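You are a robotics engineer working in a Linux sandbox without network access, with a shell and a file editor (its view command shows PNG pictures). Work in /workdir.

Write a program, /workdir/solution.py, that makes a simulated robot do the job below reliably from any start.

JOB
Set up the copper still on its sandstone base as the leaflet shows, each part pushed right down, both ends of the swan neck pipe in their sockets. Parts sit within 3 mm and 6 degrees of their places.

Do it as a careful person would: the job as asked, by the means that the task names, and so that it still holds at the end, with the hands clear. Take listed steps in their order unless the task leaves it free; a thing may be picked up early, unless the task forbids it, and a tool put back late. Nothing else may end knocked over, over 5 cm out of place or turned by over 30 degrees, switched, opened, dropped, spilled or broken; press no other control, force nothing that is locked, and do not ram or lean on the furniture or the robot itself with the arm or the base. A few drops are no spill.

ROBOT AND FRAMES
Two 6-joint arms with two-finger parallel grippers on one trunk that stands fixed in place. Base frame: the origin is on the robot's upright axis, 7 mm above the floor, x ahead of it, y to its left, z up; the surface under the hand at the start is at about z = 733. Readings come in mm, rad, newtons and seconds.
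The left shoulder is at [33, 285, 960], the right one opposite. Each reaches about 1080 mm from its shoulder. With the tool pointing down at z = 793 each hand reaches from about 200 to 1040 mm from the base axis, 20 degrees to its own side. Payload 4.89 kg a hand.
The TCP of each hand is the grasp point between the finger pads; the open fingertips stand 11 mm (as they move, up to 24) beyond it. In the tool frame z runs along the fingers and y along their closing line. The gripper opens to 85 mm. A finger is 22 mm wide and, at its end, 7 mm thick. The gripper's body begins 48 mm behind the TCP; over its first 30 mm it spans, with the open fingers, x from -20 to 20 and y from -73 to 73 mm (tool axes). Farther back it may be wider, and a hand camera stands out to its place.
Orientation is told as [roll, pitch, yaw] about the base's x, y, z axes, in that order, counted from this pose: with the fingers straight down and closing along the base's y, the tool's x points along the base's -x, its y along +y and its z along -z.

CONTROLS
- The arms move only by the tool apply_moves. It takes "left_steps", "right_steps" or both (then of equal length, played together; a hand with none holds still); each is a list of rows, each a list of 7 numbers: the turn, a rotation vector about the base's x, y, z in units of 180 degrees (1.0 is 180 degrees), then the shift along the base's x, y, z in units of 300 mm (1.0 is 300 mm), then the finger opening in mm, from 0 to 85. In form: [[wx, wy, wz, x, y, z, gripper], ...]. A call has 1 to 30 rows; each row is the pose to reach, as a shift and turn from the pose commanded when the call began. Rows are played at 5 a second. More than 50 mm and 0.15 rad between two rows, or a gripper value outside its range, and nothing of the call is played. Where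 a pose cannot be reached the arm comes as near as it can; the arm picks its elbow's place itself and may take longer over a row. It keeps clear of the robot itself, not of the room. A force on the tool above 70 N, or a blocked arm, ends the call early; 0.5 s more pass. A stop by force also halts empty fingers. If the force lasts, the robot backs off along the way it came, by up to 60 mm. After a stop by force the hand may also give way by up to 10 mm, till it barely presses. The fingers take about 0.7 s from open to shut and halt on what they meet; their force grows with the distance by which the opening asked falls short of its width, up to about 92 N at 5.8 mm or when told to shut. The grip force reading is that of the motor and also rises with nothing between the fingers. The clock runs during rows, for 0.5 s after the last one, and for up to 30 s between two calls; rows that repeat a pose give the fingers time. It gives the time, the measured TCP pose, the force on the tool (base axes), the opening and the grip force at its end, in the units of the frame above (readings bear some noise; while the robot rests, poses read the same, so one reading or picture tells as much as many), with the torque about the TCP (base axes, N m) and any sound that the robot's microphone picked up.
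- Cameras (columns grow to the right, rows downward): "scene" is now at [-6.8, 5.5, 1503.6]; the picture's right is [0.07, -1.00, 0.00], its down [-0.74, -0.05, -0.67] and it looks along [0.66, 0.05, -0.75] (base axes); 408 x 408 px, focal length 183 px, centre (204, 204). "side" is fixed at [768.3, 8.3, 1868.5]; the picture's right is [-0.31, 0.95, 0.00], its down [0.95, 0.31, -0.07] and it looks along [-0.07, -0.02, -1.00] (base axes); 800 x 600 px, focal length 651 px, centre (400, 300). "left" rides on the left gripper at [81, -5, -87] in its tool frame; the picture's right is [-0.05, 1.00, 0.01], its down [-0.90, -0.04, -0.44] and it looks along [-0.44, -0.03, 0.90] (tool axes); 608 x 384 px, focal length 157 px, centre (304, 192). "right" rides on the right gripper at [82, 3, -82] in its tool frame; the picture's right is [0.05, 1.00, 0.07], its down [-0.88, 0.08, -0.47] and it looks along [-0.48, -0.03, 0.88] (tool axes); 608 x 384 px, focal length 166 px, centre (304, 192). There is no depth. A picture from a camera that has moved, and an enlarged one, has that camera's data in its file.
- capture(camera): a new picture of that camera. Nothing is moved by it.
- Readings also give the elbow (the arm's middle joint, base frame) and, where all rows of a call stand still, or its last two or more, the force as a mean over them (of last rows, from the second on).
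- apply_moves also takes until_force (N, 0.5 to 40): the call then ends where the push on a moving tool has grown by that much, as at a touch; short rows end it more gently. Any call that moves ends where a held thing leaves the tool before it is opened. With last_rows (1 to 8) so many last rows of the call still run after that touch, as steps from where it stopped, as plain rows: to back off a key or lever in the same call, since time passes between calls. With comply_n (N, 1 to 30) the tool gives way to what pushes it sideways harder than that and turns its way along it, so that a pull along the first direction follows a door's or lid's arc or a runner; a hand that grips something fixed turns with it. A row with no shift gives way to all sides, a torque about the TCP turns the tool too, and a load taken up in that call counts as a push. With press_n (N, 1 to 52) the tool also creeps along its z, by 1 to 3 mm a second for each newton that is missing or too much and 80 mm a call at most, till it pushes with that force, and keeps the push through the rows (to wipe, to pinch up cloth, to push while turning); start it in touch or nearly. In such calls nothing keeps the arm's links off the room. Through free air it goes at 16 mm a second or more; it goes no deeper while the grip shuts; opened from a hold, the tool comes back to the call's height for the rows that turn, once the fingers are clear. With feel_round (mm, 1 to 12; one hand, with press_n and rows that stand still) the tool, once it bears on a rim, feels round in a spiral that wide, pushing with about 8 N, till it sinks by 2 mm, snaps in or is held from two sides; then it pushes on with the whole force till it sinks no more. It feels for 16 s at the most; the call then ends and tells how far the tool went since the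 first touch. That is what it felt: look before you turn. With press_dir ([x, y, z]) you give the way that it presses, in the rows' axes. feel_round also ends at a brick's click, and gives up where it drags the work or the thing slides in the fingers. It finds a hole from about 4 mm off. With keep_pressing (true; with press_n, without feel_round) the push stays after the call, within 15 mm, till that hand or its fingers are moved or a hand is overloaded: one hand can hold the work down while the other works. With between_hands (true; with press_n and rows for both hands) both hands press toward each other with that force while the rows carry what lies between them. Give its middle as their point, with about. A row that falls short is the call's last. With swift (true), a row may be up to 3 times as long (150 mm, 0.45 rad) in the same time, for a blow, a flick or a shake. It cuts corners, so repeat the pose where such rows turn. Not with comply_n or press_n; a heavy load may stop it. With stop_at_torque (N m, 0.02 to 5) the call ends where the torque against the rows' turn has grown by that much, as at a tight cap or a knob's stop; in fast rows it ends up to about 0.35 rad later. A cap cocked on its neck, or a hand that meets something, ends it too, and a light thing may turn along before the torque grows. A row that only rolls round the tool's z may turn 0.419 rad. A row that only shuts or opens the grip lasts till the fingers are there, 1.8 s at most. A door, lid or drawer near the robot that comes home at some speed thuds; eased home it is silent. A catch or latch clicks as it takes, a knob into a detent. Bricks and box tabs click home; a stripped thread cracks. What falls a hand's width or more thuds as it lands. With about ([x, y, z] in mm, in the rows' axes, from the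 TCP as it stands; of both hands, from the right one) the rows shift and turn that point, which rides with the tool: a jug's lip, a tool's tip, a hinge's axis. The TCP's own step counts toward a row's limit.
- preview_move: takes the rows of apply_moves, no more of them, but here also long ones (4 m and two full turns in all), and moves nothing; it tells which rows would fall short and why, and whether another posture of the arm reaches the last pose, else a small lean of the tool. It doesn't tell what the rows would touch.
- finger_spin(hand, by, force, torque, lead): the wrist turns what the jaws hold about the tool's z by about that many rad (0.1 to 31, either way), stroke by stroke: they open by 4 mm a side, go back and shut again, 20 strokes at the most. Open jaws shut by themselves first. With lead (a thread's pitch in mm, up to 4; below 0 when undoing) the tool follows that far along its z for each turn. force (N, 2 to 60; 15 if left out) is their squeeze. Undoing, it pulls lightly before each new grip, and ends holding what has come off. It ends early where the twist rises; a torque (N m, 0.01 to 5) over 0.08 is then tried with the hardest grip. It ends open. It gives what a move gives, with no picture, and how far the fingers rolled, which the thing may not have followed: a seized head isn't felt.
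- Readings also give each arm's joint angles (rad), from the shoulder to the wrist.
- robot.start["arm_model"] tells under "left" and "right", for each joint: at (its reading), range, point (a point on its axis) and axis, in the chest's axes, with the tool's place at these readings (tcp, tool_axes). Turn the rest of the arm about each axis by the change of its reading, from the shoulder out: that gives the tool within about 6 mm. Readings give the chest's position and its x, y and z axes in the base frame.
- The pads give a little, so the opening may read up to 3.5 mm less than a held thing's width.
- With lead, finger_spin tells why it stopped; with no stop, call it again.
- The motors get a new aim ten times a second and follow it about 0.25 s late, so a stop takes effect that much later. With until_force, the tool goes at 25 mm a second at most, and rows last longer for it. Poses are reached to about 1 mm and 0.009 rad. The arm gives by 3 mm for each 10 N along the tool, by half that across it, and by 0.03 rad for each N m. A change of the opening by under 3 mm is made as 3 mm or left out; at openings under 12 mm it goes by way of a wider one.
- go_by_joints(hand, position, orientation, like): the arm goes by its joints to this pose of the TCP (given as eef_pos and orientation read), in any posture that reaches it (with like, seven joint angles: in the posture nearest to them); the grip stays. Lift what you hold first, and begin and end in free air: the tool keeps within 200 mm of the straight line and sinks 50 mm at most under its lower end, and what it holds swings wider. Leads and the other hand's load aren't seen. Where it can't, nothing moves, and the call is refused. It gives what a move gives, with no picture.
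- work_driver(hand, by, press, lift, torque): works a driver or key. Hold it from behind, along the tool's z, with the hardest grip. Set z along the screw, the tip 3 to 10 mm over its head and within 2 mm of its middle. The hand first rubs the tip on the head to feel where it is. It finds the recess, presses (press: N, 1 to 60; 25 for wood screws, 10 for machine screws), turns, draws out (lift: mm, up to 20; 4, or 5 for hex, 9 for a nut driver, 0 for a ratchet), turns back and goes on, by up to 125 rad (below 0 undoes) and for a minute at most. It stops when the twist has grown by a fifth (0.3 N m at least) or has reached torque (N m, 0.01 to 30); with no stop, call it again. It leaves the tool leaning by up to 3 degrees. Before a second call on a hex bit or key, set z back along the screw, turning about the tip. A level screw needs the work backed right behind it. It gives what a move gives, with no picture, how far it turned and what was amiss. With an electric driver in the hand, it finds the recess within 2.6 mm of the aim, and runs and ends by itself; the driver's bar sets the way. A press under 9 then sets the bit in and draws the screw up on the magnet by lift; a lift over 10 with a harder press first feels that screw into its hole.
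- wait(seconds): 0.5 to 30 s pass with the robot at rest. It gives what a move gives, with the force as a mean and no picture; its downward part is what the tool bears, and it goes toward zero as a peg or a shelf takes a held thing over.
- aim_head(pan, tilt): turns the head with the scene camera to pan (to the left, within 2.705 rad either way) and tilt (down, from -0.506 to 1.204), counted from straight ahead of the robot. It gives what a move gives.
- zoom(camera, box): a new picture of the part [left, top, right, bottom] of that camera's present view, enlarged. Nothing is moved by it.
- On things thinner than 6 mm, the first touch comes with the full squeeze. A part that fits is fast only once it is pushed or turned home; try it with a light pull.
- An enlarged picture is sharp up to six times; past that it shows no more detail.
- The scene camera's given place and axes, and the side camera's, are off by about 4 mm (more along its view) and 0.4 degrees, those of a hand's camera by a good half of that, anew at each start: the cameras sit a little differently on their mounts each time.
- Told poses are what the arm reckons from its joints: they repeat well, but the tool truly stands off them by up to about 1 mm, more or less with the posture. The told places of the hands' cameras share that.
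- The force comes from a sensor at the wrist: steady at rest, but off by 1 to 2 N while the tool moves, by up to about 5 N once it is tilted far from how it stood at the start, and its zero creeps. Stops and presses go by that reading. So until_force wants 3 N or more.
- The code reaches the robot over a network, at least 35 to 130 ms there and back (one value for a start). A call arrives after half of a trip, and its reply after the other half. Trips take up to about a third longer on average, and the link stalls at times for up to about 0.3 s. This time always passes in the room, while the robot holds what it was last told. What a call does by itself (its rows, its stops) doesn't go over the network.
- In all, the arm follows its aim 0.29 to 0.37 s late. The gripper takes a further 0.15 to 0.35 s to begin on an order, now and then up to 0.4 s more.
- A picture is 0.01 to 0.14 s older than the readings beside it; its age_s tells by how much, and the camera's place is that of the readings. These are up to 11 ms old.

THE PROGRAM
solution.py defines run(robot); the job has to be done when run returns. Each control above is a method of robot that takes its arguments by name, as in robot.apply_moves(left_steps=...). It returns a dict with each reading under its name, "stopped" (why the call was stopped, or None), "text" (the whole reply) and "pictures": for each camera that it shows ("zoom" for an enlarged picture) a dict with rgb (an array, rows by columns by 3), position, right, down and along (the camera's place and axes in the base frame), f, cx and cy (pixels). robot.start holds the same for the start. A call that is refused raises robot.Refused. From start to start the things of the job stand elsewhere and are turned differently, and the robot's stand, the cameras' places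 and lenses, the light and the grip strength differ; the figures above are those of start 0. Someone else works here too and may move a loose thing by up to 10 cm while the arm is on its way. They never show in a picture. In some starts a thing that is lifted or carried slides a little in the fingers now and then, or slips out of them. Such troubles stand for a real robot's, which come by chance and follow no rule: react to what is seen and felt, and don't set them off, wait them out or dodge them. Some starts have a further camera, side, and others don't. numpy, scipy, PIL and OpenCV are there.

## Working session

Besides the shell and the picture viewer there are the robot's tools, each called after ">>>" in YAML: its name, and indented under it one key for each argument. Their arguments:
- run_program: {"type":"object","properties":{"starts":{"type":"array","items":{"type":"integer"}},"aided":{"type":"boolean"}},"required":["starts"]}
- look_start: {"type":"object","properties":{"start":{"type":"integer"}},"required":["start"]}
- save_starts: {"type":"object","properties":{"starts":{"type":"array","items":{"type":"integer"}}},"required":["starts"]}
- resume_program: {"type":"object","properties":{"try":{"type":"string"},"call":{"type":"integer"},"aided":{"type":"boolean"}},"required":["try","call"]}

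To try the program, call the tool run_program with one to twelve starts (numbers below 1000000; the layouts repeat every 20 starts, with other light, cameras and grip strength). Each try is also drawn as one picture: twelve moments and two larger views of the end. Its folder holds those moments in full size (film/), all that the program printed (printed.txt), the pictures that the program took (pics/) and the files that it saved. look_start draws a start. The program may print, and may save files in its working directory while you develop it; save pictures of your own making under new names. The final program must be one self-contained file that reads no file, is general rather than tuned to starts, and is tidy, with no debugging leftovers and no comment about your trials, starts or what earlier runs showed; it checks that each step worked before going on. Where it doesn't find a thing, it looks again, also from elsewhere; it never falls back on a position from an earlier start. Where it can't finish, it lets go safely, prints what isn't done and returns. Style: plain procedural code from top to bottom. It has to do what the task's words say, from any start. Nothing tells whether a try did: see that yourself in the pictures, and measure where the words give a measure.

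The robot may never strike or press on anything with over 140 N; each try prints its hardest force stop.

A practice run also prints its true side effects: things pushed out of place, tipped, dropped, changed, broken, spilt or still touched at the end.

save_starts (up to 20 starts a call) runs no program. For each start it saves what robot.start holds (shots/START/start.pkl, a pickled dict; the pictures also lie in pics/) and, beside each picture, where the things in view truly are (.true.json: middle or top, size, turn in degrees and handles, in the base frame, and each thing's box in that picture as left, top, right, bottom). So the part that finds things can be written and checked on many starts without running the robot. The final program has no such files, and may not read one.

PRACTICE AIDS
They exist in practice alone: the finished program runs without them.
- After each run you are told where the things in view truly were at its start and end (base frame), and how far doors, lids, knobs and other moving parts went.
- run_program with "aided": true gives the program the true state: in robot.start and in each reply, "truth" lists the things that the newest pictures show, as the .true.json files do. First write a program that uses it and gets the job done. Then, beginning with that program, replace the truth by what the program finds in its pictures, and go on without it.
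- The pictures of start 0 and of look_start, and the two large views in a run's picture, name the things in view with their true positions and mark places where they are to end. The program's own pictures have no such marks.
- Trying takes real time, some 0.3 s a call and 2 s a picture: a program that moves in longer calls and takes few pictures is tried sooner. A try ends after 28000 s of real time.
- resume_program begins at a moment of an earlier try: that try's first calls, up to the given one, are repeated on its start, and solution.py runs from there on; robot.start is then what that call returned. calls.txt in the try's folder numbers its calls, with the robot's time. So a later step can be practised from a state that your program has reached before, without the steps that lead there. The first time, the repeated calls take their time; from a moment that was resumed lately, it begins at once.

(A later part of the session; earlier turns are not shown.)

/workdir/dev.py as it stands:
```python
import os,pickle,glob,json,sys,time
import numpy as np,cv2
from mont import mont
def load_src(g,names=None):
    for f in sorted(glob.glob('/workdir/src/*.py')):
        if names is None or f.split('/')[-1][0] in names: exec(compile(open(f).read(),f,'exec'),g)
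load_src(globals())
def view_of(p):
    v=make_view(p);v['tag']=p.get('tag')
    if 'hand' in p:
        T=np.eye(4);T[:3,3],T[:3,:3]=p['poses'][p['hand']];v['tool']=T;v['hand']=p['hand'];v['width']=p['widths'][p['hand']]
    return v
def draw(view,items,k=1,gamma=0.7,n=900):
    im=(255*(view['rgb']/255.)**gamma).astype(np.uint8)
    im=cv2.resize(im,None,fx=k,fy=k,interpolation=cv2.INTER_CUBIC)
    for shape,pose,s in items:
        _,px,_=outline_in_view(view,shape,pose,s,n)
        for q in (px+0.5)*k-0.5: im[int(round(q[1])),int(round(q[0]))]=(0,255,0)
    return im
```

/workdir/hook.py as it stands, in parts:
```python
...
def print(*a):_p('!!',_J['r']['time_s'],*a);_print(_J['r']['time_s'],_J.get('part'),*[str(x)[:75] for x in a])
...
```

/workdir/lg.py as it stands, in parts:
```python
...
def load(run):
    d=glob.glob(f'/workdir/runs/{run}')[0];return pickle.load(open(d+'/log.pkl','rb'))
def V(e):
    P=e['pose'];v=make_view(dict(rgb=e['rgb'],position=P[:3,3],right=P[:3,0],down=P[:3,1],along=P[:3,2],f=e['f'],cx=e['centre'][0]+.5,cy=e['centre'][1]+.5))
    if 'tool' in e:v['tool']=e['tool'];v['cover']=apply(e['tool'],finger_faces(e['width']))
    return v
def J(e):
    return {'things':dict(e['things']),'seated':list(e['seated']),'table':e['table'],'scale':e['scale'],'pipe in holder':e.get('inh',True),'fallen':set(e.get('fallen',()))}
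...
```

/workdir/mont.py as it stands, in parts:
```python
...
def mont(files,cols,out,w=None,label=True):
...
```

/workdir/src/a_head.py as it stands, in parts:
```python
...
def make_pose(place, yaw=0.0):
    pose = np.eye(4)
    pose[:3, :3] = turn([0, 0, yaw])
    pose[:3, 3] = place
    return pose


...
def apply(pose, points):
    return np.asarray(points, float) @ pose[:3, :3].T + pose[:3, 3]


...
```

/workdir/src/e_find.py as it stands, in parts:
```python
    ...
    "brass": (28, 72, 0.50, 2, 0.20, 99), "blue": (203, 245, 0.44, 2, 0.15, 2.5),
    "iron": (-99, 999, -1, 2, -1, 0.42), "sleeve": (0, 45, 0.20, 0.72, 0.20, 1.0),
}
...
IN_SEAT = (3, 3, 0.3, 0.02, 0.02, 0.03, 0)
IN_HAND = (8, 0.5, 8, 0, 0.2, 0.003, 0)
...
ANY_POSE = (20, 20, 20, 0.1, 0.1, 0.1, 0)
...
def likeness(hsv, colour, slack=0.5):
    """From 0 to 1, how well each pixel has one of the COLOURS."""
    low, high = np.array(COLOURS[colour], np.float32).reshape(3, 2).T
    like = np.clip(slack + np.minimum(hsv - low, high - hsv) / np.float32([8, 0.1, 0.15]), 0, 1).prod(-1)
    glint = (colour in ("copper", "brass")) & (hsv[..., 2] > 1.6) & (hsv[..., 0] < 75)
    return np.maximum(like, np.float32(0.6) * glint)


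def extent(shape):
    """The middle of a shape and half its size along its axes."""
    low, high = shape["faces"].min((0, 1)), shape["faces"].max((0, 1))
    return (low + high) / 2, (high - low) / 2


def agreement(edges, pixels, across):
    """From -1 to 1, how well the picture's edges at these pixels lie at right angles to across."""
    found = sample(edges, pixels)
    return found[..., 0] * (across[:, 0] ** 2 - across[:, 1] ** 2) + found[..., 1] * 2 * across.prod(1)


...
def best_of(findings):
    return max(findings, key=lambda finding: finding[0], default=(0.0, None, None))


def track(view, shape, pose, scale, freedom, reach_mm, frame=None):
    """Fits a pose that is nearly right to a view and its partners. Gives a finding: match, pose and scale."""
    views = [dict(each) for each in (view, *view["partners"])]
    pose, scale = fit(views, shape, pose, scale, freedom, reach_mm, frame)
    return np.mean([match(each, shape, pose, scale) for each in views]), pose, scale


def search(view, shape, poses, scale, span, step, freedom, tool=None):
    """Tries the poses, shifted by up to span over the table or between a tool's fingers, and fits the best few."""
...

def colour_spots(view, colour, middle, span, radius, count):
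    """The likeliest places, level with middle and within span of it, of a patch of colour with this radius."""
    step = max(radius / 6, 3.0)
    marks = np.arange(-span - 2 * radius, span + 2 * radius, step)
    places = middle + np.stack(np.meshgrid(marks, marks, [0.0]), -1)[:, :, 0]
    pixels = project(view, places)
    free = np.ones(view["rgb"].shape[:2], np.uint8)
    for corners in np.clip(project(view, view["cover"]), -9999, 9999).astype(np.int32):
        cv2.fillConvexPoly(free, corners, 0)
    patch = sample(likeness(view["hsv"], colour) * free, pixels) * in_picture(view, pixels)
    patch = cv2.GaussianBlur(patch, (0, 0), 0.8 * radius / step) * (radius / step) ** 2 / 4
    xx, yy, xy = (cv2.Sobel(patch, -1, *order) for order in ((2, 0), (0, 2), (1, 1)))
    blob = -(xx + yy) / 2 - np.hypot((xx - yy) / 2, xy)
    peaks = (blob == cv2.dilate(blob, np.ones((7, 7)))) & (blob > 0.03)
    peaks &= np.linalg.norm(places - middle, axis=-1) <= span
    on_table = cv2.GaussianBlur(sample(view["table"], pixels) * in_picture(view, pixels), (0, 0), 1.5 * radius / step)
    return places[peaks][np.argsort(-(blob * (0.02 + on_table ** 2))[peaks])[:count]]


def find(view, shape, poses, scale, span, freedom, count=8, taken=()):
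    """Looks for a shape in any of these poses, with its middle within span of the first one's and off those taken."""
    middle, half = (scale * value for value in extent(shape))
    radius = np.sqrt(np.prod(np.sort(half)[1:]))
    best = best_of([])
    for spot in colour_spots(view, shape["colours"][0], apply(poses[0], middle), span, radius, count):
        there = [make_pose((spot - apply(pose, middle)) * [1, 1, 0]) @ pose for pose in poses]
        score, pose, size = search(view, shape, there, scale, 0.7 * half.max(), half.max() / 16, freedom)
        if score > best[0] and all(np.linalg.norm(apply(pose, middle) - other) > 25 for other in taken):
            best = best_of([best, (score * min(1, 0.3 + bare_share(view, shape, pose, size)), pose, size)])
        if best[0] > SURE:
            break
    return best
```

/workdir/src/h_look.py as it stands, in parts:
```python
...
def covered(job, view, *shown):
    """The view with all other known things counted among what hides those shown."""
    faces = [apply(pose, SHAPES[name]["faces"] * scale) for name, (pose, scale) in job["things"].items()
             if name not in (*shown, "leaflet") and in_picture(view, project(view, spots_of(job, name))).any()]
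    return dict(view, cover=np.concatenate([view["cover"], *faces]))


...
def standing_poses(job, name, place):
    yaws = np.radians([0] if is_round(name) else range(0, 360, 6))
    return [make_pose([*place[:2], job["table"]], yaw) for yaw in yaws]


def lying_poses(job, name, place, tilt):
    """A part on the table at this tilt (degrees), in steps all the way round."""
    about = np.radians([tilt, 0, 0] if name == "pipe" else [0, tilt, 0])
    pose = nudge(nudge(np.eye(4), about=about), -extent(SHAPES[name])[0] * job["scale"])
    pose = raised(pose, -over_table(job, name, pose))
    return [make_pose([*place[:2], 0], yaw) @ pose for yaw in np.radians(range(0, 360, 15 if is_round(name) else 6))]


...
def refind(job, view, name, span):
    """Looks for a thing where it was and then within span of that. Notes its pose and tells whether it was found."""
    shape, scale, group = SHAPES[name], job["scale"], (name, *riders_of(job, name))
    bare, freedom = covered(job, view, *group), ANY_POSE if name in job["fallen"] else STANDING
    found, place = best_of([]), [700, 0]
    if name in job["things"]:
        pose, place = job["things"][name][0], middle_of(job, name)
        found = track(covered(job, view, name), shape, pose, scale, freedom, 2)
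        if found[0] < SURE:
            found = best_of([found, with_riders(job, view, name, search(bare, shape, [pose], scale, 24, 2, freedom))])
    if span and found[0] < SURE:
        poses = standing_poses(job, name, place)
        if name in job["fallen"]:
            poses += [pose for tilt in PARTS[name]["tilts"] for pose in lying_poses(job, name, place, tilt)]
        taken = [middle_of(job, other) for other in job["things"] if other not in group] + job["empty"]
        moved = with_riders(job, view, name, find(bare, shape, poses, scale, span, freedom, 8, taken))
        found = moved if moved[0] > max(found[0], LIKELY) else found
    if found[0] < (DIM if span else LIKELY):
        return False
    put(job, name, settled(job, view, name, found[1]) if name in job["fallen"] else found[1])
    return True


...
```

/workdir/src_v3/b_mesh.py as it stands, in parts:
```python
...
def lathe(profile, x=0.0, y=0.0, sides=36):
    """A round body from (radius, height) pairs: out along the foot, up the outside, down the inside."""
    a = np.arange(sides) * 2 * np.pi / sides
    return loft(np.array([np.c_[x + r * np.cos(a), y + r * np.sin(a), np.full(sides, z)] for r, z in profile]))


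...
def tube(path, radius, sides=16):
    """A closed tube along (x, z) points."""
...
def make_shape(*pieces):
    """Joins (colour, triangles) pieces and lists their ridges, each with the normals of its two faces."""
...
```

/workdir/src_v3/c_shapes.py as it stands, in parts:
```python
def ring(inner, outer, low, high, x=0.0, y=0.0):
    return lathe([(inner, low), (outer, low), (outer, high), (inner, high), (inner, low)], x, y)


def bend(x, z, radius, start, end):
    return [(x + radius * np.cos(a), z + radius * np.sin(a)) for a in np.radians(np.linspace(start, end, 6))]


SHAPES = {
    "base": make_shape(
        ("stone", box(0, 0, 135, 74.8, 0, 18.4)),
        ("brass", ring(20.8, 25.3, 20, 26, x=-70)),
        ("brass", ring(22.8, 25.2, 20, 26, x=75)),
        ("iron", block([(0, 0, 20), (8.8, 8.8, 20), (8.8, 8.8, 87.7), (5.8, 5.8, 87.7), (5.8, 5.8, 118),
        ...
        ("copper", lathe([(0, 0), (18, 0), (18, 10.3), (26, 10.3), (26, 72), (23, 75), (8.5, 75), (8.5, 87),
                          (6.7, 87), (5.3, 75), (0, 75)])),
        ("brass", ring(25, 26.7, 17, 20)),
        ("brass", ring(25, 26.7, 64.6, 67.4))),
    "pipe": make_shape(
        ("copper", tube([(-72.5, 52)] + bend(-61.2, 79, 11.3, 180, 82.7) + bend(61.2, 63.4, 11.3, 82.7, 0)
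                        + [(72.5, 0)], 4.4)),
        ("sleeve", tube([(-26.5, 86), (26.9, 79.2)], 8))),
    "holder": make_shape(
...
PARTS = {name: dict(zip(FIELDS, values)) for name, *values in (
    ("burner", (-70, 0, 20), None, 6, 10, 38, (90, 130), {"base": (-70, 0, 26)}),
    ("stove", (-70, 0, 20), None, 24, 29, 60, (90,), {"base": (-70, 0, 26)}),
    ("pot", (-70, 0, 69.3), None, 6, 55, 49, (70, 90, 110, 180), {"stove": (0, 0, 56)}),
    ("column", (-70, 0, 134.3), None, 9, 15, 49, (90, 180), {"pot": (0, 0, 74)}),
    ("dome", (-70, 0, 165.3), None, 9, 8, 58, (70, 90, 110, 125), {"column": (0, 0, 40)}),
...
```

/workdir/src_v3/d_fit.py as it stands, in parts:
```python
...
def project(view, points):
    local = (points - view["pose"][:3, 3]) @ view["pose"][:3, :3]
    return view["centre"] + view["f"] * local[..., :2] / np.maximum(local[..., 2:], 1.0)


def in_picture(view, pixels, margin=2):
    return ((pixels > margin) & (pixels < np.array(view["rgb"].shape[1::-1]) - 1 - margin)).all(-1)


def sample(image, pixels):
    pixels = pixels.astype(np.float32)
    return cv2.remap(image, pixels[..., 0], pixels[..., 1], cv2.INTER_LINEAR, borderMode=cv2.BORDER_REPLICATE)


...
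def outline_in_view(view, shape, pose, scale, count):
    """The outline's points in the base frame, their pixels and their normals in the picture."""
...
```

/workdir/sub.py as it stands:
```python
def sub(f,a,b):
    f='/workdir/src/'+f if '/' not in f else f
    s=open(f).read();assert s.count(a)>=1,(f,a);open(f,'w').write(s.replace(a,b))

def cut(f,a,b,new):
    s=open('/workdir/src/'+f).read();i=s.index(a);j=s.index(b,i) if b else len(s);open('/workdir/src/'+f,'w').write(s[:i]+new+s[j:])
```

```bash
cd /workdir && cat src/d_fit.py; cat > t15.py <<'E'
from lg import *
L=load('028_start175');ims=[]
for i in (98,99,100):
    e=L[i];job=J(e);job['empty']=[];v=V(e);name='cooler'
    bare=covered(job,v,name);shape=SHAPES[name];scale=job['scale']
    P=L[121]['things']['cooler'][0];middle,half=(scale*x for x in extent(shape))
    s,p,_=track(bare,shape,P,scale,ANY_POSE,3);print(s,apply(p,middle),p[:3,2])
    for q in lying_poses(job,name,apply(p,middle),90):
        if abs(q[:3,2]@p[:3,2])>.93:
            s2,p2,_=search(bare,shape,[q],scale,30,2.7,ANY_POSE);print('   ',q[:3,2],round(s2,2),apply(p2,middle),p2[:3,2])
E
python3 t15.py
```

```text
# ---------------------------------------------------------------- outlines and their fit to edges

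def project(view, points):
    local = (points - view["pose"][:3, 3]) @ view["pose"][:3, :3]
    return view["centre"] + view["f"] * local[..., :2] / np.maximum(local[..., 2:], 1.0)


def in_picture(view, pixels, margin=2):
    return ((pixels > margin) & (pixels < np.array(view["rgb"].shape[1::-1]) - 1 - margin)).all(-1)


def sample(image, pixels):
    pixels = pixels.astype(np.float32)
    return cv2.remap(image, pixels[..., 0], pixels[..., 1], cv2.INTER_LINEAR, borderMode=cv2.BORDER_REPLICATE)


def hidden(points, faces, eye, slack=1.5):
    """Which points lie more than slack behind one of the triangles, as seen from eye."""
    corners = faces - eye
    corners = corners[np.linalg.det(corners) < -1e-3]
    rays = (points - eye).astype(np.float32)
    mix = np.linalg.inv(corners).astype(np.float32)
    a, b, c = (mix[:, :, k] @ rays.T for k in range(3))
    behind = a + b + c > 1 + slack / np.linalg.norm(rays, axis=1)
    return (behind & (a > 0) & (b > 0) & (c > 0)).any(0)


def outline(shape, eye, count):
    """Evenly spread points, with their directions, on the edges that show from eye (in the shape's frame)."""
    ends = shape["ends"]
    facing = np.einsum("efk,ek->ef", shape["normals"], eye - ends[:, 0]) > 0
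    ends = ends[(facing[:, 0] != facing[:, 1]) | (facing[:, 0] & shape["sharp"])]
    lengths = np.linalg.norm(unit(ends[:, 1] - eye) - unit(ends[:, 0] - eye), axis=1)
    total = np.cumsum(lengths)
    marks = (np.arange(count) + 0.5) * total[-1] / count
    index = np.searchsorted(total, marks)
    runs = ends[index, 1] - ends[index, 0]
    points = ends[index, 1] - runs * ((total[index] - marks) / lengths[index])[:, None]
    shown = ~hidden(points, shape["faces"], eye)
    return points[shown], unit(runs[shown])


def outline_in_view(view, shape, pose, scale, count):
    """The outline's points in the base frame, their pixels and their normals in the picture."""
    eye = view["pose"][:3, 3]
    points, ways = outline(shape, apply(np.linalg.inv(pose), eye) / scale, count)
    points, ways = apply(pose, points * scale), ways @ pose[:3, :3].T
    pixels = project(view, points)
    across = unit(project(view, points + 0.1 * ways) - pixels)[:, ::-1] * [1, -1]
    shown = in_picture(view, pixels) & ~hidden(points, view["cover"], eye)
    return points[shown], pixels[shown], across[shown]


def nearest_edges(view, pixels, across, reach):
    """For each pixel, the offset along its normal to the likeliest edge within reach, and that edge's strength."""
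    steps = np.arange(-np.ceil(2.5 * reach) - 2, np.ceil(2.5 * reach) + 2.1, 0.5)
    lines = pixels[:, None] + steps[:, None] * across[:, None]
    along = (across[:, ::-1] * [1, -1])[:, None]
    profile = np.mean([sample(view["smooth"], lines + k * along) for k in (-1.5, 0, 1.5)], axis=0)
    slope = np.linalg.norm(profile[:, 2:] - profile[:, :-2], axis=2)
    before, here, after = slope[:, :-2], slope[:, 1:-1], slope[:, 2:]
    offsets = steps[2:-2] + 0.25 * (after - before) / np.maximum(2 * here - before - after, 1e-6)
    peaks = here * ((here >= before) & (here > after) & (here > view["grain"]))
    best = (np.arange(len(pixels)), np.argmax(peaks ** 0.7 * np.exp(-0.5 * (offsets / reach) ** 2), axis=1))
    return np.where(peaks[best] > 0, offsets[best], 0), peaks[best]


def edge_equations(view, shape, pose, scale, reach_mm, count):
    """Outline points, how their offsets (mm) grow with their motion, the offsets, and weights."""
    points, pixels, across = outline_in_view(view, shape, pose, scale, count)
    if len(points) < 10:
        return np.zeros((0, 3)), np.zeros((0, 3)), np.zeros(0), np.zeros(0)
    local = (points - view["pose"][:3, 3]) @ view["pose"][:3, :3]
    pixel_mm = local[:, 2] / view["f"]
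    reach = np.clip(reach_mm / np.median(pixel_mm), 1.0, 16.0)
    offsets, strength = nearest_edges(view, pixels, across, reach)
    gradient = np.c_[across, -(across * local[:, :2]).sum(1) / local[:, 2]] @ view["pose"][:3, :3].T
    weights = strength / (strength + view["grain"]) / (1 + (offsets / reach) ** 2) ** 2 / (reach * pixel_mm) ** 2
    return points, gradient, offsets * pixel_mm, weights


def motion_rows(pose, points, gradient):
    """How the offsets change as the points shift along, turn about and grow from the axes of pose."""
    points, gradient = apply(np.linalg.inv(pose), points), gradient @ pose[:3, :3]
    return np.c_[gradient, np.cross(points, gradient), (points * gradient).sum(1)]


def fit(views, shape, pose, scale, freedom, reach_mm, frame=None):
    """Draws a pose and scale onto the nearest edges of the views, and shifts each view as far as its play allows.

    freedom tells how far they may be off: along and about the axes of frame (else the shape's own), and in scale.
    """
    frame = pose if frame is None else frame
    in_frame = np.linalg.inv(frame) @ pose
    stiffness = 1 / (np.r_[freedom, np.repeat([view["play"] for view in views], 3)] + 1e-6) ** 2
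    gone = np.zeros(len(stiffness))
    for reach in list(np.geomspace(max(reach_mm, 0.6), 0.5, 7)) + [0.4]:
        matrix, pull = np.diag(stiffness), -stiffness * gone
        for view, own in zip(views, np.eye(len(views))):
            points, gradient, offsets, weights = edge_equations(view, shape, frame @ in_frame, scale, reach, 300)
            rows = np.c_[motion_rows(frame, points, gradient), np.kron(own, -gradient)]
            matrix += rows.T @ (rows * weights[:, None])
            pull += rows.T @ (weights * offsets)
        step = np.linalg.solve(matrix, pull)
        gone += step
        frame, scale = nudge(frame, step[:3], step[3:6]), scale * (1 + step[6])
        for view, shift in zip(views, step[7:].reshape(-1, 3)):
            view["pose"] = make_pose(shift) @ view["pose"]
    return frame @ in_frame, scale
0.34294025185009686 [442.77 172.8  777.17] [-0.84  0.53 -0.07]
    [-0.71  0.71  0.  ] 0.37 [425.59 166.79 780.71] [-0.71  0.7  -0.02]
    [-0.87  0.5   0.  ] 0.59 [439.96 177.53 772.3 ] [-0.87  0.5   0.01]
    [-0.97  0.26  0.  ] 0.39 [429.97 169.23 782.58] [-0.97  0.25  0.02]
    [ 0.71 -0.71  0.  ] 0.4 [427.63 169.53 783.22] [ 0.73 -0.68 -0.02]
    [ 0.87 -0.5   0.  ] 0.41 [433.19 168.97 777.56] [ 0.86 -0.51 -0.  ]
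    [ 0.97 -0.26  0.  ] 0.43 [440.61 169.47 777.85] [ 0.96 -0.28 -0.02]
0.5371853997836056 [442.25 170.76 772.06] [-0.86  0.51  0.01]
    [-0.71  0.71  0.  ] 0.27 [442.05 193.88 775.13] [-0.7   0.71  0.01]
    [-0.87  0.5   0.  ] 0.53 [442.22 170.44 771.39] [-0.86  0.5   0.01]
    [-0.97  0.26  0.  ] 0.3 [450.1  192.89 777.8 ] [-0.96  0.27  0.  ]
    [ 0.71 -0.71  0.  ] 0.08 [411.34 144.37 778.21] [ 0.69 -0.73 -0.06]
    [ 0.87 -0.5   0.  ] 0.46 [447.82 179.03 772.59] [ 0.86 -0.51  0.01]
    [ 0.97 -0.26  0.  ] 0.18 [454.82 196.1  766.75] [ 0.96 -0.25 -0.08]
0.5948391511006274 [443.19 171.61 774.29] [-0.86  0.5   0.01]
    [-0.71  0.71  0.  ] 0.25 [435.99 160.58 773.09] [-0.72  0.69 -0.05]
    [-0.87  0.5   0.  ] 0.57 [443.14 171.48 774.21] [-0.86  0.51  0.01]
    [-0.97  0.26  0.  ] 0.32 [445.51 177.48 772.89] [-0.96  0.27  0.03]
    [ 0.71 -0.71  0.  ] 0.33 [443.82 169.11 773.61] [ 0.74 -0.68  0.  ]
    [ 0.87 -0.5   0.  ] 0.45 [444.68 169.97 776.56] [ 0.87 -0.49 -0.05]
    [ 0.97 -0.26  0.  ] 0.34 [445.29 171.99 774.83] [ 0.95 -0.3  -0.04]
```

```bash
cd /workdir && cat > t15.py <<'E'
from lg import *
L=load('028_start175');ims=[]
for i in (98,99,100):
    e=L[i];job=J(e);job['empty']=[];v=V(e);name='cooler'
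    bare=covered(job,v,name);shape=SHAPES[name];scale=job['scale']
    P=L[121]['things']['cooler'][0];middle,half=(scale*x for x in extent(shape))
    s,p,_=search(bare,shape,[P],scale,10,1,ANY_POSE);print(s,apply(p,middle),p[:3,2],v['grain'])
    _,px,ac=outline_in_view(bare,shape,p,scale,300);near=px+np.array([-1,0,1])[:,None,None]*ac
    ag=np.clip((agreement(v['edges'],near,ac).max(0)-.25)/.45,0,1);print(ag.mean())
    c=project(v,apply(p,middle)).astype(int);r=55;k=5
    im=cv2.resize(v['rgb'][c[1]-r:c[1]+r,c[0]-r:c[0]+r],None,fx=k,fy=k,interpolation=cv2.INTER_CUBIC)
    for q,a in zip((px-c+r+.5)*k,ag):cv2.circle(im,tuple(q.astype(int)),1,(0,255,0) if a>.5 else (255,0,255),-1)
    ims.append(im)
mont(ims,3,'/tmp/a.png',450)
E
python3 t15.py
```

```text
0.5675806789061204 [440.31 177.67 771.72] [-0.87  0.5   0.01] 2.4782597422599792
0.567580678905852
0.5339226612076797 [442.31 170.8  772.34] [-0.86  0.51  0.  ] 2.8426870107650757
0.5339226612077358
0.5648489974366068 [443.1  171.61 773.61] [-0.86  0.5   0.01] 3.072930335998535
0.5648489974368347
```

View /tmp/a.png

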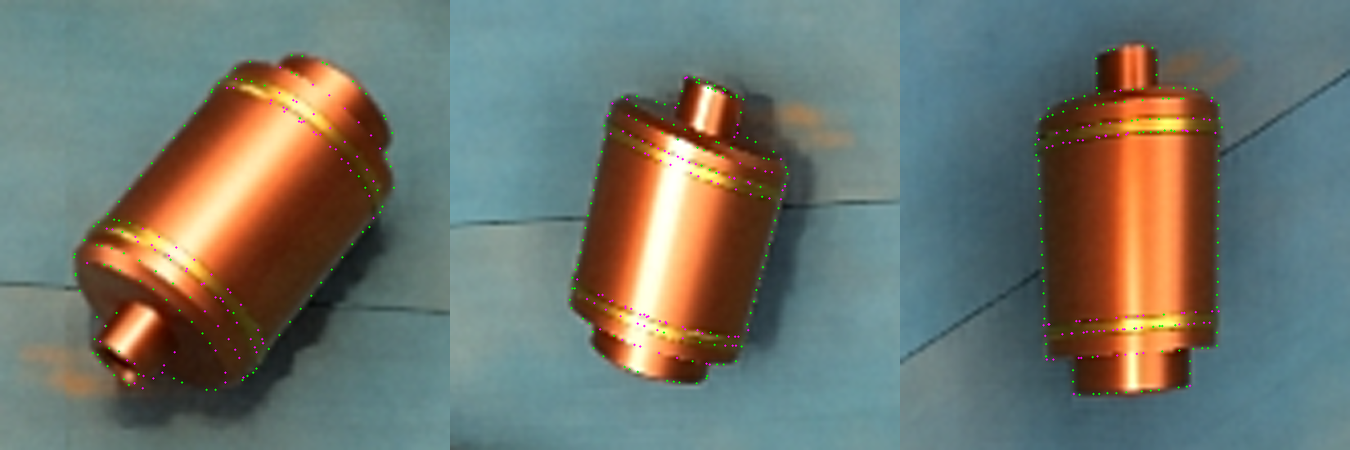

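```bash
cd /workdir && cat > t15.py <<'E'
from lg import *
from multiprocessing import Pool
body=[(0, 0), (18, 0), (18, 10.3), (26, 10.3), (26, 72), (23, 75), (8.5, 75), (8.5, 87),(6.7, 87), (5.3, 75), (0, 75)]
VAR=[SHAPES['cooler'],make_shape(('copper',lathe(body)),('brass',ring(20,26.7,17,20)),('brass',ring(20,26.7,64.6,67.4))),make_shape(('copper',lathe(body)))]
def f(run):
    L=load(run);out=[]
    for i,e in enumerate(L[:-1]):
        if e['part']=='cooler' and e['tag'] in('look_before_taking','take','insert','install') and 'cooler' in e['things'] or (e['part']=='pipe' and e['tag']=='check_base'):
            job=J(e);v=covered(job,V(e),'cooler');n=L[i+1]
            if 'cooler' not in n['things']:continue
            P=e['tool']@e['load'] if e['holds']=='cooler' else n['things']['cooler'][0]
            r=[track(v,s,P,job['scale'],IN_HAND if e['holds']=='cooler' else IN_SEAT,1.5,e['tool'] if e['holds']=='cooler' else None) for s in VAR]
            out.append((e['tag'],[x[0] for x in r],[np.linalg.norm(apply(x[1],[0,0,85])-apply(r[0][1],[0,0,85])) for x in r[1:]]))
    return out
runs=[os.path.basename(d) for d in sorted(glob.glob('runs/021_*'))][:12]
R=sum(Pool(6).map(f,runs),[])
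for t in set(r[0] for r in R):
    a=np.array([r[1]+r[2] for r in R if r[0]==t]);print(t,len(a),'mean',a.mean(0),'min',a.min(0)[:3],'max',a.max(0)[3:])
L=load('028_start175')
for i in (98,99,100,104,118,119):
    e=L[i];job=J(e);v=covered(job,V(e),'cooler');name='cooler'
    poses=standing_poses(job,name,[700,0])+[p for t in PARTS[name]['tilts'] for p in lying_poses(job,name,[700,0],t)]
    print(i,[(round(s,2),apply(p,[0,0,45]).round(),p[:2,2].round(1)) for s,p,_ in (find(v,sh,poses,job['scale'],750,ANY_POSE) for sh in VAR[1:])])
E
nproc; python3 t15.py
```

```text
2
check_base 15 mean [0.78 0.78 0.88 0.1  0.25] min [0.  0.  0.7] max [0.65 1.3 ]
insert 12 mean [0.85 0.85 0.87 0.04 0.11] min [0.7  0.71 0.79] max [0.07 0.47]
look_before_taking 12 mean [0.88 0.88 0.91 0.05 0.11] min [0.82 0.83 0.85] max [0.07 0.17]
take 12 mean [0.88 0.89 0.88 0.04 0.12] min [0.78 0.77 0.77] max [0.12 0.22]
install 12 mean [0.9  0.9  0.9  0.05 0.1 ] min [0.79 0.8  0.82] max [0.11 0.2 ]
98 [(np.float64(0.6), array([441., 177., 772.]), array([-0.9,  0.5])), (np.float64(0.77), array([441., 177., 771.]), array([-0.9,  0.5]))]
99 [(np.float64(0.6), array([443., 169., 770.]), array([-0.9,  0.5])), (np.float64(0.8), array([443., 170., 772.]), array([-0.9,  0.5]))]
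100 [(np.float64(0.62), array([444., 171., 773.]), array([-0.9,  0.5])), (np.float64(0.85), array([444., 172., 771.]), array([-0.9,  0.5]))]
104 [(np.float64(0.59), array([445., 172., 772.]), array([-0.9,  0.5])), (np.float64(0.78), array([445., 172., 772.]), array([-0.9,  0.5]))]
118 [(np.float64(0.64), array([444., 172., 772.]), array([-0.9,  0.5])), (np.float64(0.87), array([444., 172., 771.]), array([-0.9,  0.5]))]
119 [(np.float64(0.62), array([444., 171., 773.]), array([-0.9,  0.5])), (np.float64(0.82), array([444., 171., 773.]), array([-0.9,  0.5]))]
```

```bash
cd /workdir && python3 - <<'E'
from sub import *
sub('c_shapes.py','''(6.7, 87), (5.3, 75), (0, 75)])),
        ("brass", ring(25, 26.7, 17, 20)),
        ("brass", ring(25, 26.7, 64.6, 67.4))),''','''(6.7, 87), (5.3, 75), (0, 75)]))),''')
E
cat > t15.py <<'E'
from lg import *
L=load('028_start173');ims=[]
for i in (120,123,126):
    e=L[i];job=J(e);job['empty']=[];v=V(e);name='pipe';print(i)
    bare=covered(job,v,name);shape=SHAPES[name];scale=job['scale']
    poses=standing_poses(job,name,[700,0])+[p for t in PARTS[name]['tilts'] for p in lying_poses(job,name,[700,0],t)]
    middle,half=(scale*x for x in extent(shape));radius=np.sqrt(np.prod(np.sort(half)[1:]))
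    print(colour_spots(bare,shape['colours'][0],apply(poses[0],middle),750,radius,18)[:,:2].round().tolist())
    for spot in [np.array([839,-73,790.])]:
        there=[make_pose((spot-apply(p,middle))*[1,1,0])@p for p in poses]
        s,p,_=search(bare,shape,there,scale,.7*half.max(),half.max()/16,ANY_POSE)
        print(spot,round(s,2),apply(p,middle),p[:3,2])
    ims.append((255*np.dstack([likeness(v['hsv'],'copper'),likeness(v['hsv'],'sleeve'),v['table']*.4])).astype(np.uint8))
mont(ims,3,'/tmp/a.png',500)
E
python3 t15.py
```

```text
120
[[484.0, -606.0], [607.0, 667.0], [987.0, 20.0], [1038.0, 584.0], [196.0, 287.0], [1438.0, 30.0], [1172.0, 256.0]]
[839. -73. 790.] 0.84 [849.49 -80.81 741.45] [-0.76  0.65  0.  ]
123
[[977.0, 20.0], [1007.0, 328.0], [1089.0, -21.0], [1120.0, 30.0], [1315.0, 369.0], [1120.0, 266.0], [1110.0, 441.0]]
[839. -73. 790.] 0.84 [841.69 -75.88 740.63] [-0.8   0.59 -0.02]
126
[[217.0, 92.0], [320.0, 307.0]]
[839. -73. 790.] 0.82 [836.22 -73.82 753.04] [-0.81  0.58  0.01]
```

View /tmp/a.png

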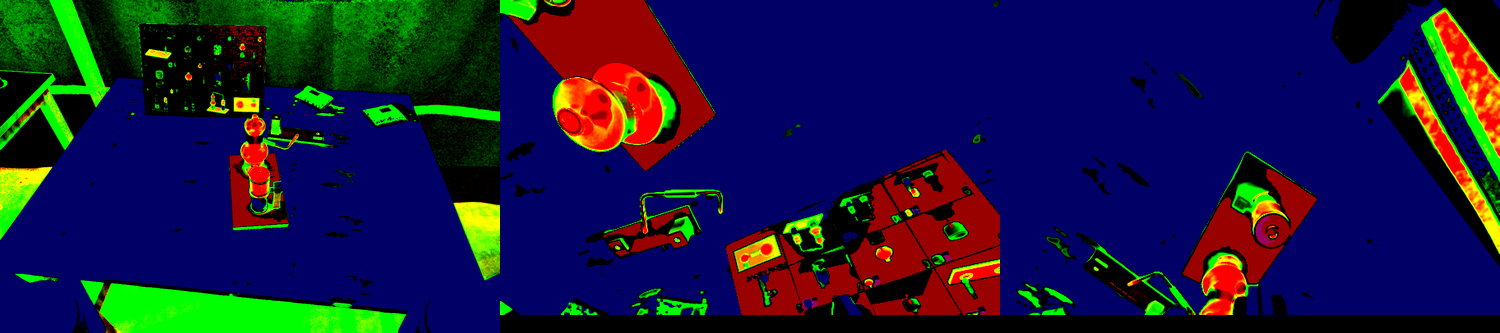

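```bash
cd /workdir && cp -r src src_v4 && python3 - <<'E'
from sub import *
sub('c_shapes.py','''        ("copper", tube([(-72.5, 52)] + bend(-61.2, 79, 11.3, 180, 82.7) + bend(61.2, 63.4, 11.3, 82.7, 0)
                        + [(72.5, 0)], 4.4)),
        ("sleeve", tube([(-26.5, 86), (26.9, 79.2)], 8))),''','''        ("brown", tube([(-26.5, 86), (26.9, 79.2)], 8)),
        ("copper", tube([(-72.5, 52)] + bend(-61.2, 79, 11.3, 180, 82.7) + bend(61.2, 63.4, 11.3, 82.7, 0)
                        + [(72.5, 0)], 4.4))),''')
sub('e_find.py','"sleeve": (0, 45, 0.20, 0.72, 0.20, 1.0)','"brown": (0, 45, 0.25, 2, 0.20, 1.2)')
E
grep -l "FIND pipe" runs/*/trace.txt; cat > t15.py <<'E'
from lg import *
import re
for f in sorted(glob.glob('runs/02[0-8]*/trace.txt')):
    ids=re.findall(r'(\d+) FIND pipe (.*)',open(f).read())
    if not ids:continue
    L=load(f.split('/')[1])
    for i,old in ids[:7]:
        e=L[int(i)];job=J(e);v=V(e);name='pipe'
        bare=covered(job,v,name);shape=SHAPES[name];scale=job['scale']
        poses=standing_poses(job,name,[700,0])+[p for t in PARTS[name]['tilts'] for p in lying_poses(job,name,[700,0],t)]
        s,p,_=find(bare,shape,poses,scale,750,ANY_POSE)
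        print(f.split('/')[1],i,old,'->',round(s,2),p is not None and p[:3,3].round())
E
python3 t15.py
```

```text
runs/010_start100/trace.txt
runs/010_start123/trace.txt
runs/015_start122/trace.txt
runs/019_start147/trace.txt
runs/020_start141/trace.txt
runs/020_start152/trace.txt
runs/021_start158/trace.txt
runs/021_start161/trace.txt
runs/021_start166/trace.txt
runs/024_start168/trace.txt
runs/025_start169/trace.txt
runs/025_start170/trace.txt
runs/028_start173/trace.txt
runs/028_start175/trace.txt
020_start141 64 0.00 -> 0.56 [598. 554. 741.]
020_start152 73 0.00 -> 0.68 [1028.  -40.  747.]
021_start158 57 0.00 -> 0.46 [877.  72. 761.]
021_start161 60 0.00 -> 0.54 [914.  51. 759.]
021_start166 61 0.00 -> 0.62 [1067.  -33.  757.]
024_start168 103 0.62 [ 886.9 -389.   729.1] 84 -> 0.58 [1049.  -82.  754.]
024_start168 104 0.00 -> 0.8 [ 849. -375.  740.]
024_start168 105 0.58 [1348.7 -191.8  734.3] 3 -> 0.57 [1053.  -82.  751.]
024_start168 106 0.67 [766.5 578.1 724.5] 4 -> 0.6 [752. 581. 728.]
024_start168 107 0.56 [875.8 652.1 727.4] 2 -> 0.57 [723. 609. 730.]
024_start168 108 0.61 [ 934.  -363.   722.1] 88 -> 0.57 [1048.  -81.  752.]
024_start168 109 0.00 -> 0.74 [ 969. -707.  732.]
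025_start169 109 0.86 [729.1 -93.  744.4] 88 -> 0.88 [716. -85. 765.]
025_start169 110 0.00 -> 0.89 [727. -94. 745.]
025_start170 103 0.87 [751.1 -77.8 751.7] 91 -> 0.88 [747. -80. 750.]
025_start170 104 0.89 [748.4 -78.4 754.7] 90 -> 0.87 [749. -79. 751.]
028_start173 120 0.53 [1101.2  652.8  730. ] 2 -> 0.42 [ 467. -652.  740.]
028_start173 121 0.51 [740.4 720.1 741.3] 87 -> 0.49 [714. 703. 761.]
028_start173 122 0.33 [193.6 -93.4 747.4] 94 -> 0.31 [195. -90. 765.]
028_start173 123 0.55 [1072.8  -76.7  711.3] 4 -> 0.88 [881. -97. 747.]
028_start173 124 0.58 [985.4 693.1 726.1] 3 -> 0.63 [1085.  619.  755.]
028_start173 125 0.44 [286.5 -91.4 738.3] 3 -> 0.43 [ 630. -665.  748.]
028_start173 126 0.61 [126.   97.5 738.5] 86 -> 0.79 [ 881. -101.  743.]
028_start175 135 0.89 [632.8 -89.6 738.2] 89 -> 0.62 [1001.   16.  740.]
028_start175 136 0.91 [620.9 -82.5 747.9] 87 -> 0.91 [621. -83. 748.]
028_start175 142 0.56 [908.3   8.8 757.4] 1 -> 0.58 [906.  15. 755.]
028_start175 143 0.70 [780.8 650.6 757.5] 2 -> 0.57 [472. 744. 751.]
028_start175 144 0.60 [867.6 723.5 748.8] 1 -> 0.57 [806. 808. 746.]
028_start175 145 0.89 [619.3 -84.7 757.8] 91 -> 0.56 [913.  16. 749.]
```

```bash
cd /workdir && for f in runs/0{10,11,12,13,14,15,16,17,18,19,20,21,23,25,27,28}*/printed.txt; do grep -H "left the tool\|show in the fingers" $f | cut -c6-90; done; ls -d runs/0{10,11,12,13,14,15,16,17,18,19,20,21,23,25,27,28}* | wc -l; grep -B3 -A6 "FIND pipe" runs/021_start158/trace.txt | cut -c1-120
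```

```text
010_start100/printed.txt:64.2 burner Trouble: stopped in row 6 (left hand): the held 
010_start100/printed.txt:395.5 pipe Trouble: stopped in row 10 (right hand): the held
010_start101/printed.txt:59.9 burner Trouble: stopped in row 6 (right hand): the held
016_start145/printed.txt:72.5 burner Trouble: stopped in row 6 (left hand): the held 
016_start150/printed.txt:72.9 burner Trouble: stopped in row 4 (left hand): the held 
020_start141/printed.txt:256.1 bracket Trouble: stopped in row 5 (left hand): the hel
020_start152/printed.txt:71.1 burner Trouble: stopped in row 3 (left hand): the held 
020_start156/printed.txt:251.2 bracket Trouble: stopped in row 4 (right hand): the he
021_start162/printed.txt:93.8 stove Trouble: stopped in row 6 (left hand): the held t
021_start165/printed.txt:245.6 bracket Trouble: stopped in row 3 (right hand): the he
021_start166/printed.txt:232.8 dome Trouble: stopped in row 3 (right hand): the held 
028_start175/printed.txt:153.3 pot Trouble: stopped in row 3 (left hand): the held th
028_start175/printed.txt:748.8 pipe Trouble: stopped in row 6 (right hand): the held 
61
313.9 GRIP pipe right [612.1  29.7 991.6] yaw -102 lean -1
    57 refind T pipe 0.79 [2.5 5.1 1.8] 1.000
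    57 refind pipe 0.79 [2.5 5.1 1.8] 1.000
    57 FIND pipe 0.00
    57 refind T base 0.94 [-0.6  0.2 -0. ] 1.002
    57 refind T holder 0.87 [-1.   0.7 -0. ] 1.001
316.3 GRIP pipe right [612.   30.1 993.2] yaw -103 lean 3
    lower 8 False z 993.1 dev [ 0.1  0.2 -0.1] [-0.1, -0.2, 0.4]
    58 take T pipe 0.86 [-0.5 -1.8 -1.5] 1.000
    58 take pipe 0.84 [ 0.3 -0.4 -0.3] 1.000
```

```bash
cd /workdir && python3 - <<'E'
from sub import *
sub('e_find.py','''def colour_spots(view, colour, middle, span, radius, count):
    """The likeliest places, level with middle and within span of it, of a patch of colour with this radius."""
    step = max(radius / 6, 3.0)
''','''def colour_spots(view, colour, middle, span, half, count):
    """The likeliest places, level with middle and within span of it, of a thing with this colour and half size."""
    radius = np.sqrt(np.prod(np.sort(half)[1:]))
    step = max(min(radius / 6, half.min() / 2), 3.0)
''')
sub('e_find.py','''    patch = sample(likeness(view["hsv"], colour) * free, pixels) * in_picture(view, pixels)
''','''    patch = sample(likeness(view["hsv"], colour) * free, pixels) * in_picture(view, pixels)
    table = sample(view["table"], pixels) * in_picture(view, pixels)
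    if half.min() < 0.2 * radius:
        patch *= cv2.morphologyEx(table, cv2.MORPH_CLOSE, np.ones((int(5 * half.min() / step),) * 2))
''')
sub('e_find.py','''cv2.GaussianBlur(sample(view["table"], pixels) * in_picture(view, pixels), (0, 0), 1.5 * radius / step)''','''cv2.GaussianBlur(table, (0, 0), 1.5 * radius / step)''')
sub('e_find.py','''    radius = np.sqrt(np.prod(np.sort(half)[1:]))
    best = best_of([])
    for spot in colour_spots(view, shape["colours"][0], apply(poses[0], middle), span, radius, count):''','''    best = best_of([])
    for spot in colour_spots(view, shape["colours"][0], apply(poses[0], middle), span, half, count):''')
sub('e_find.py','"brown": (0, 45, 0.25, 2, 0.20, 1.2)','"brown": (-10, 55, 0.20, 2, 0.15, 99)')
E
python3 t15.py
```

```text
020_start141 64 0.00 -> 0.67 [958.  88. 741.]
020_start152 73 0.00 -> 0.82 [1143.    9.  756.]
021_start158 57 0.00 -> 0.84 [958. -25. 748.]
021_start161 60 0.00 -> 0.29 [ 315. -256.  746.]
021_start166 61 0.00 -> 0.65 [1083.   64.  759.]
024_start168 103 0.62 [ 886.9 -389.   729.1] 84 -> 0.9 [ 862. -389.  741.]
024_start168 104 0.00 -> 0.54 [ 867. -385.  738.]
024_start168 105 0.58 [1348.7 -191.8  734.3] 3 -> 0.86 [ 864. -386.  738.]
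024_start168 106 0.67 [766.5 578.1 724.5] 4 -> 0.2 [551.  69. 752.]
024_start168 107 0.56 [875.8 652.1 727.4] 2 -> 0.0 False
024_start168 108 0.61 [ 934.  -363.   722.1] 88 -> 0.88 [ 859. -388.  748.]
024_start168 109 0.00 -> 0.57 [ 829. -381.  741.]
025_start169 109 0.86 [729.1 -93.  744.4] 88 -> 0.88 [716. -85. 765.]
025_start169 110 0.00 -> 0.88 [727. -94. 745.]
025_start170 103 0.87 [751.1 -77.8 751.7] 91 -> 0.88 [747. -81. 750.]
025_start170 104 0.89 [748.4 -78.4 754.7] 90 -> 0.9 [749. -78. 751.]
028_start173 120 0.53 [1101.2  652.8  730. ] 2 -> 0.46 [713. -94. 745.]
028_start173 121 0.51 [740.4 720.1 741.3] 87 -> 0.25 [254. 308. 723.]
028_start173 122 0.33 [193.6 -93.4 747.4] 94 -> 0.37 [755.  17. 737.]
028_start173 123 0.55 [1072.8  -76.7  711.3] 4 -> 0.9 [ 881. -105.  742.]
028_start173 124 0.58 [985.4 693.1 726.1] 3 -> 0.62 [888. -81. 750.]
028_start173 125 0.44 [286.5 -91.4 738.3] 3 -> 0.0 False
028_start173 126 0.61 [126.   97.5 738.5] 86 -> 0.85 [ 875. -102.  754.]
028_start175 135 0.89 [632.8 -89.6 738.2] 89 -> 0.49 [ 202. -209.  734.]
028_start175 136 0.91 [620.9 -82.5 747.9] 87 -> 0.92 [622. -81. 749.]
028_start175 142 0.56 [908.3   8.8 757.4] 1 -> 0.47 [ 626. -198.  741.]
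028_start175 143 0.70 [780.8 650.6 757.5] 2 -> 0.46 [621. -72. 748.]
028_start175 144 0.60 [867.6 723.5 748.8] 1 -> 0.0 False
028_start175 145 0.89 [619.3 -84.7 757.8] 91 -> 0.47 [ 206. -208.  733.]
```

```bash
cd /workdir && cat > t16.py <<'E'
from lg import *
ims=[]
for r,i in(('020_start152',73),('021_start158',57),('028_start175',135),('028_start175',145)):
    e=load(r)[i];job=J(e);v=V(e);name='pipe'
    bare=covered(job,v,name);shape=SHAPES[name];scale=job['scale']
    poses=standing_poses(job,name,[700,0])+[p for t in PARTS[name]['tilts'] for p in lying_poses(job,name,[700,0],t)]
    s,p,_=find(bare,shape,poses,scale,750,ANY_POSE);ims.append(draw(v,[(shape,p,scale)]))
mont(ims,2,'/tmp/a.png',640)
E
python3 t16.py
```

```text
(no output)
```

View /tmp/a.png

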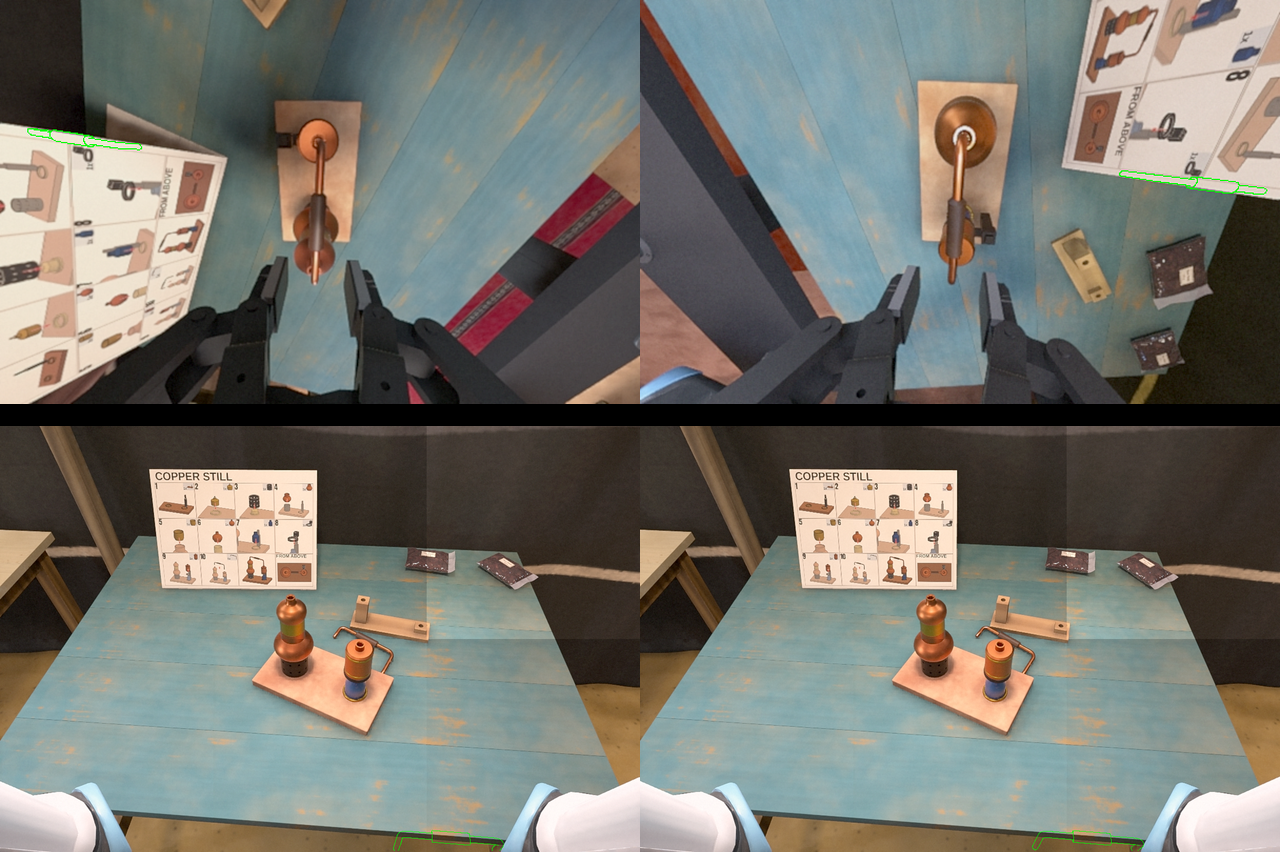

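```bash
cd /workdir && python3 - <<'E'
from sub import *
sub('e_find.py','''    patch = sample(likeness(view["hsv"], colour) * free, pixels) * in_picture(view, pixels)
    table = sample(view["table"], pixels) * in_picture(view, pixels)
    if half.min() < 0.2 * radius:
        patch *= cv2.morphologyEx(table, cv2.MORPH_CLOSE, np.ones((int(5 * half.min() / step),) * 2))
''','''    patch = sample(likeness(view["hsv"], colour) * free, pixels) * in_picture(view, pixels)
    table = sample(view["table"], pixels) * in_picture(view, pixels)
    if half.min() < 0.2 * radius:
        # So thin a thing shows only as a streak, with the table or a known thing on both sides.
        table = np.maximum(table, 1 - sample(free, pixels))
        patch *= cv2.morphologyEx(table, cv2.MORPH_CLOSE, np.ones((int(5 * half.min() / step),) * 2))
''')
sub('e_find.py','"brown": (-10, 55, 0.20, 2, 0.15, 99)','"brown": (-10, 45, 0.20, 2, 0.15, 1.15)')
sub('h_look.py','''        poses = standing_poses(job, name, place)
        if name in job["fallen"]:''','''        poses = standing_poses(job, name, place) if name != "pipe" else []
        if name in job["fallen"]:''')
E
sed -i 's/poses=standing_poses(job,name,\[700,0\])+/poses=/' t15.py; time python3 t15.py
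```

```text
020_start141 64 0.00 -> 0.6 [964. 153. 756.]
020_start152 73 0.00 -> 0.47 [1133.   93.  739.]
021_start158 57 0.00 -> 0.4 [972.  57. 748.]
021_start161 60 0.00 -> 0.19 [ 503. -252.  747.]
021_start166 61 0.00 -> 0.61 [1085.   71.  752.]
024_start168 103 0.62 [ 886.9 -389.   729.1] 84 -> 0.6 [ 905. -390.  728.]
024_start168 104 0.00 -> 0.52 [ 725. -284.  740.]
024_start168 105 0.58 [1348.7 -191.8  734.3] 3 -> 0.55 [ 947. -360.  732.]
024_start168 106 0.67 [766.5 578.1 724.5] 4 -> 0.0 False
024_start168 107 0.56 [875.8 652.1 727.4] 2 -> 0.49 [933. 634. 734.]
024_start168 108 0.61 [ 934.  -363.   722.1] 88 -> 0.54 [ 944. -357.  735.]
024_start168 109 0.00 -> 0.55 [ 644. -279.  733.]
025_start169 109 0.86 [729.1 -93.  744.4] 88 -> 0.88 [724. -85. 755.]
025_start169 110 0.00 -> 0.9 [727. -94. 743.]
025_start170 103 0.87 [751.1 -77.8 751.7] 91 -> 0.88 [739. -79. 759.]
025_start170 104 0.89 [748.4 -78.4 754.7] 90 -> 0.9 [748. -78. 752.]
028_start173 120 0.53 [1101.2  652.8  730. ] 2 -> 0.65 [893. -98. 738.]
028_start173 121 0.51 [740.4 720.1 741.3] 87 -> 0.25 [262. 385. 751.]
028_start173 122 0.33 [193.6 -93.4 747.4] 94 -> 0.35 [874. -92. 739.]
028_start173 123 0.55 [1072.8  -76.7  711.3] 4 -> 0.89 [ 884. -103.  735.]
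028_start173 124 0.58 [985.4 693.1 726.1] 3 -> 0.91 [ 879. -112.  741.]
028_start173 125 0.44 [286.5 -91.4 738.3] 3 -> 0.0 False
028_start173 126 0.61 [126.   97.5 738.5] 86 -> 0.87 [876. -93. 753.]
028_start175 135 0.89 [632.8 -89.6 738.2] 89 -> 0.91 [614. -73. 748.]
028_start175 136 0.91 [620.9 -82.5 747.9] 87 -> 0.91 [621. -82. 751.]
028_start175 142 0.56 [908.3   8.8 757.4] 1 -> 0.92 [630. -78. 740.]
028_start175 143 0.70 [780.8 650.6 757.5] 2 -> 0.46 [609. -79. 750.]
028_start175 144 0.60 [867.6 723.5 748.8] 1 -> 0.57 [947. 754. 744.]
028_start175 145 0.89 [619.3 -84.7 757.8] 91 -> 0.91 [630. -77. 740.]
real	1m11.656s
user	2m13.834s
sys	0m0.355s
```

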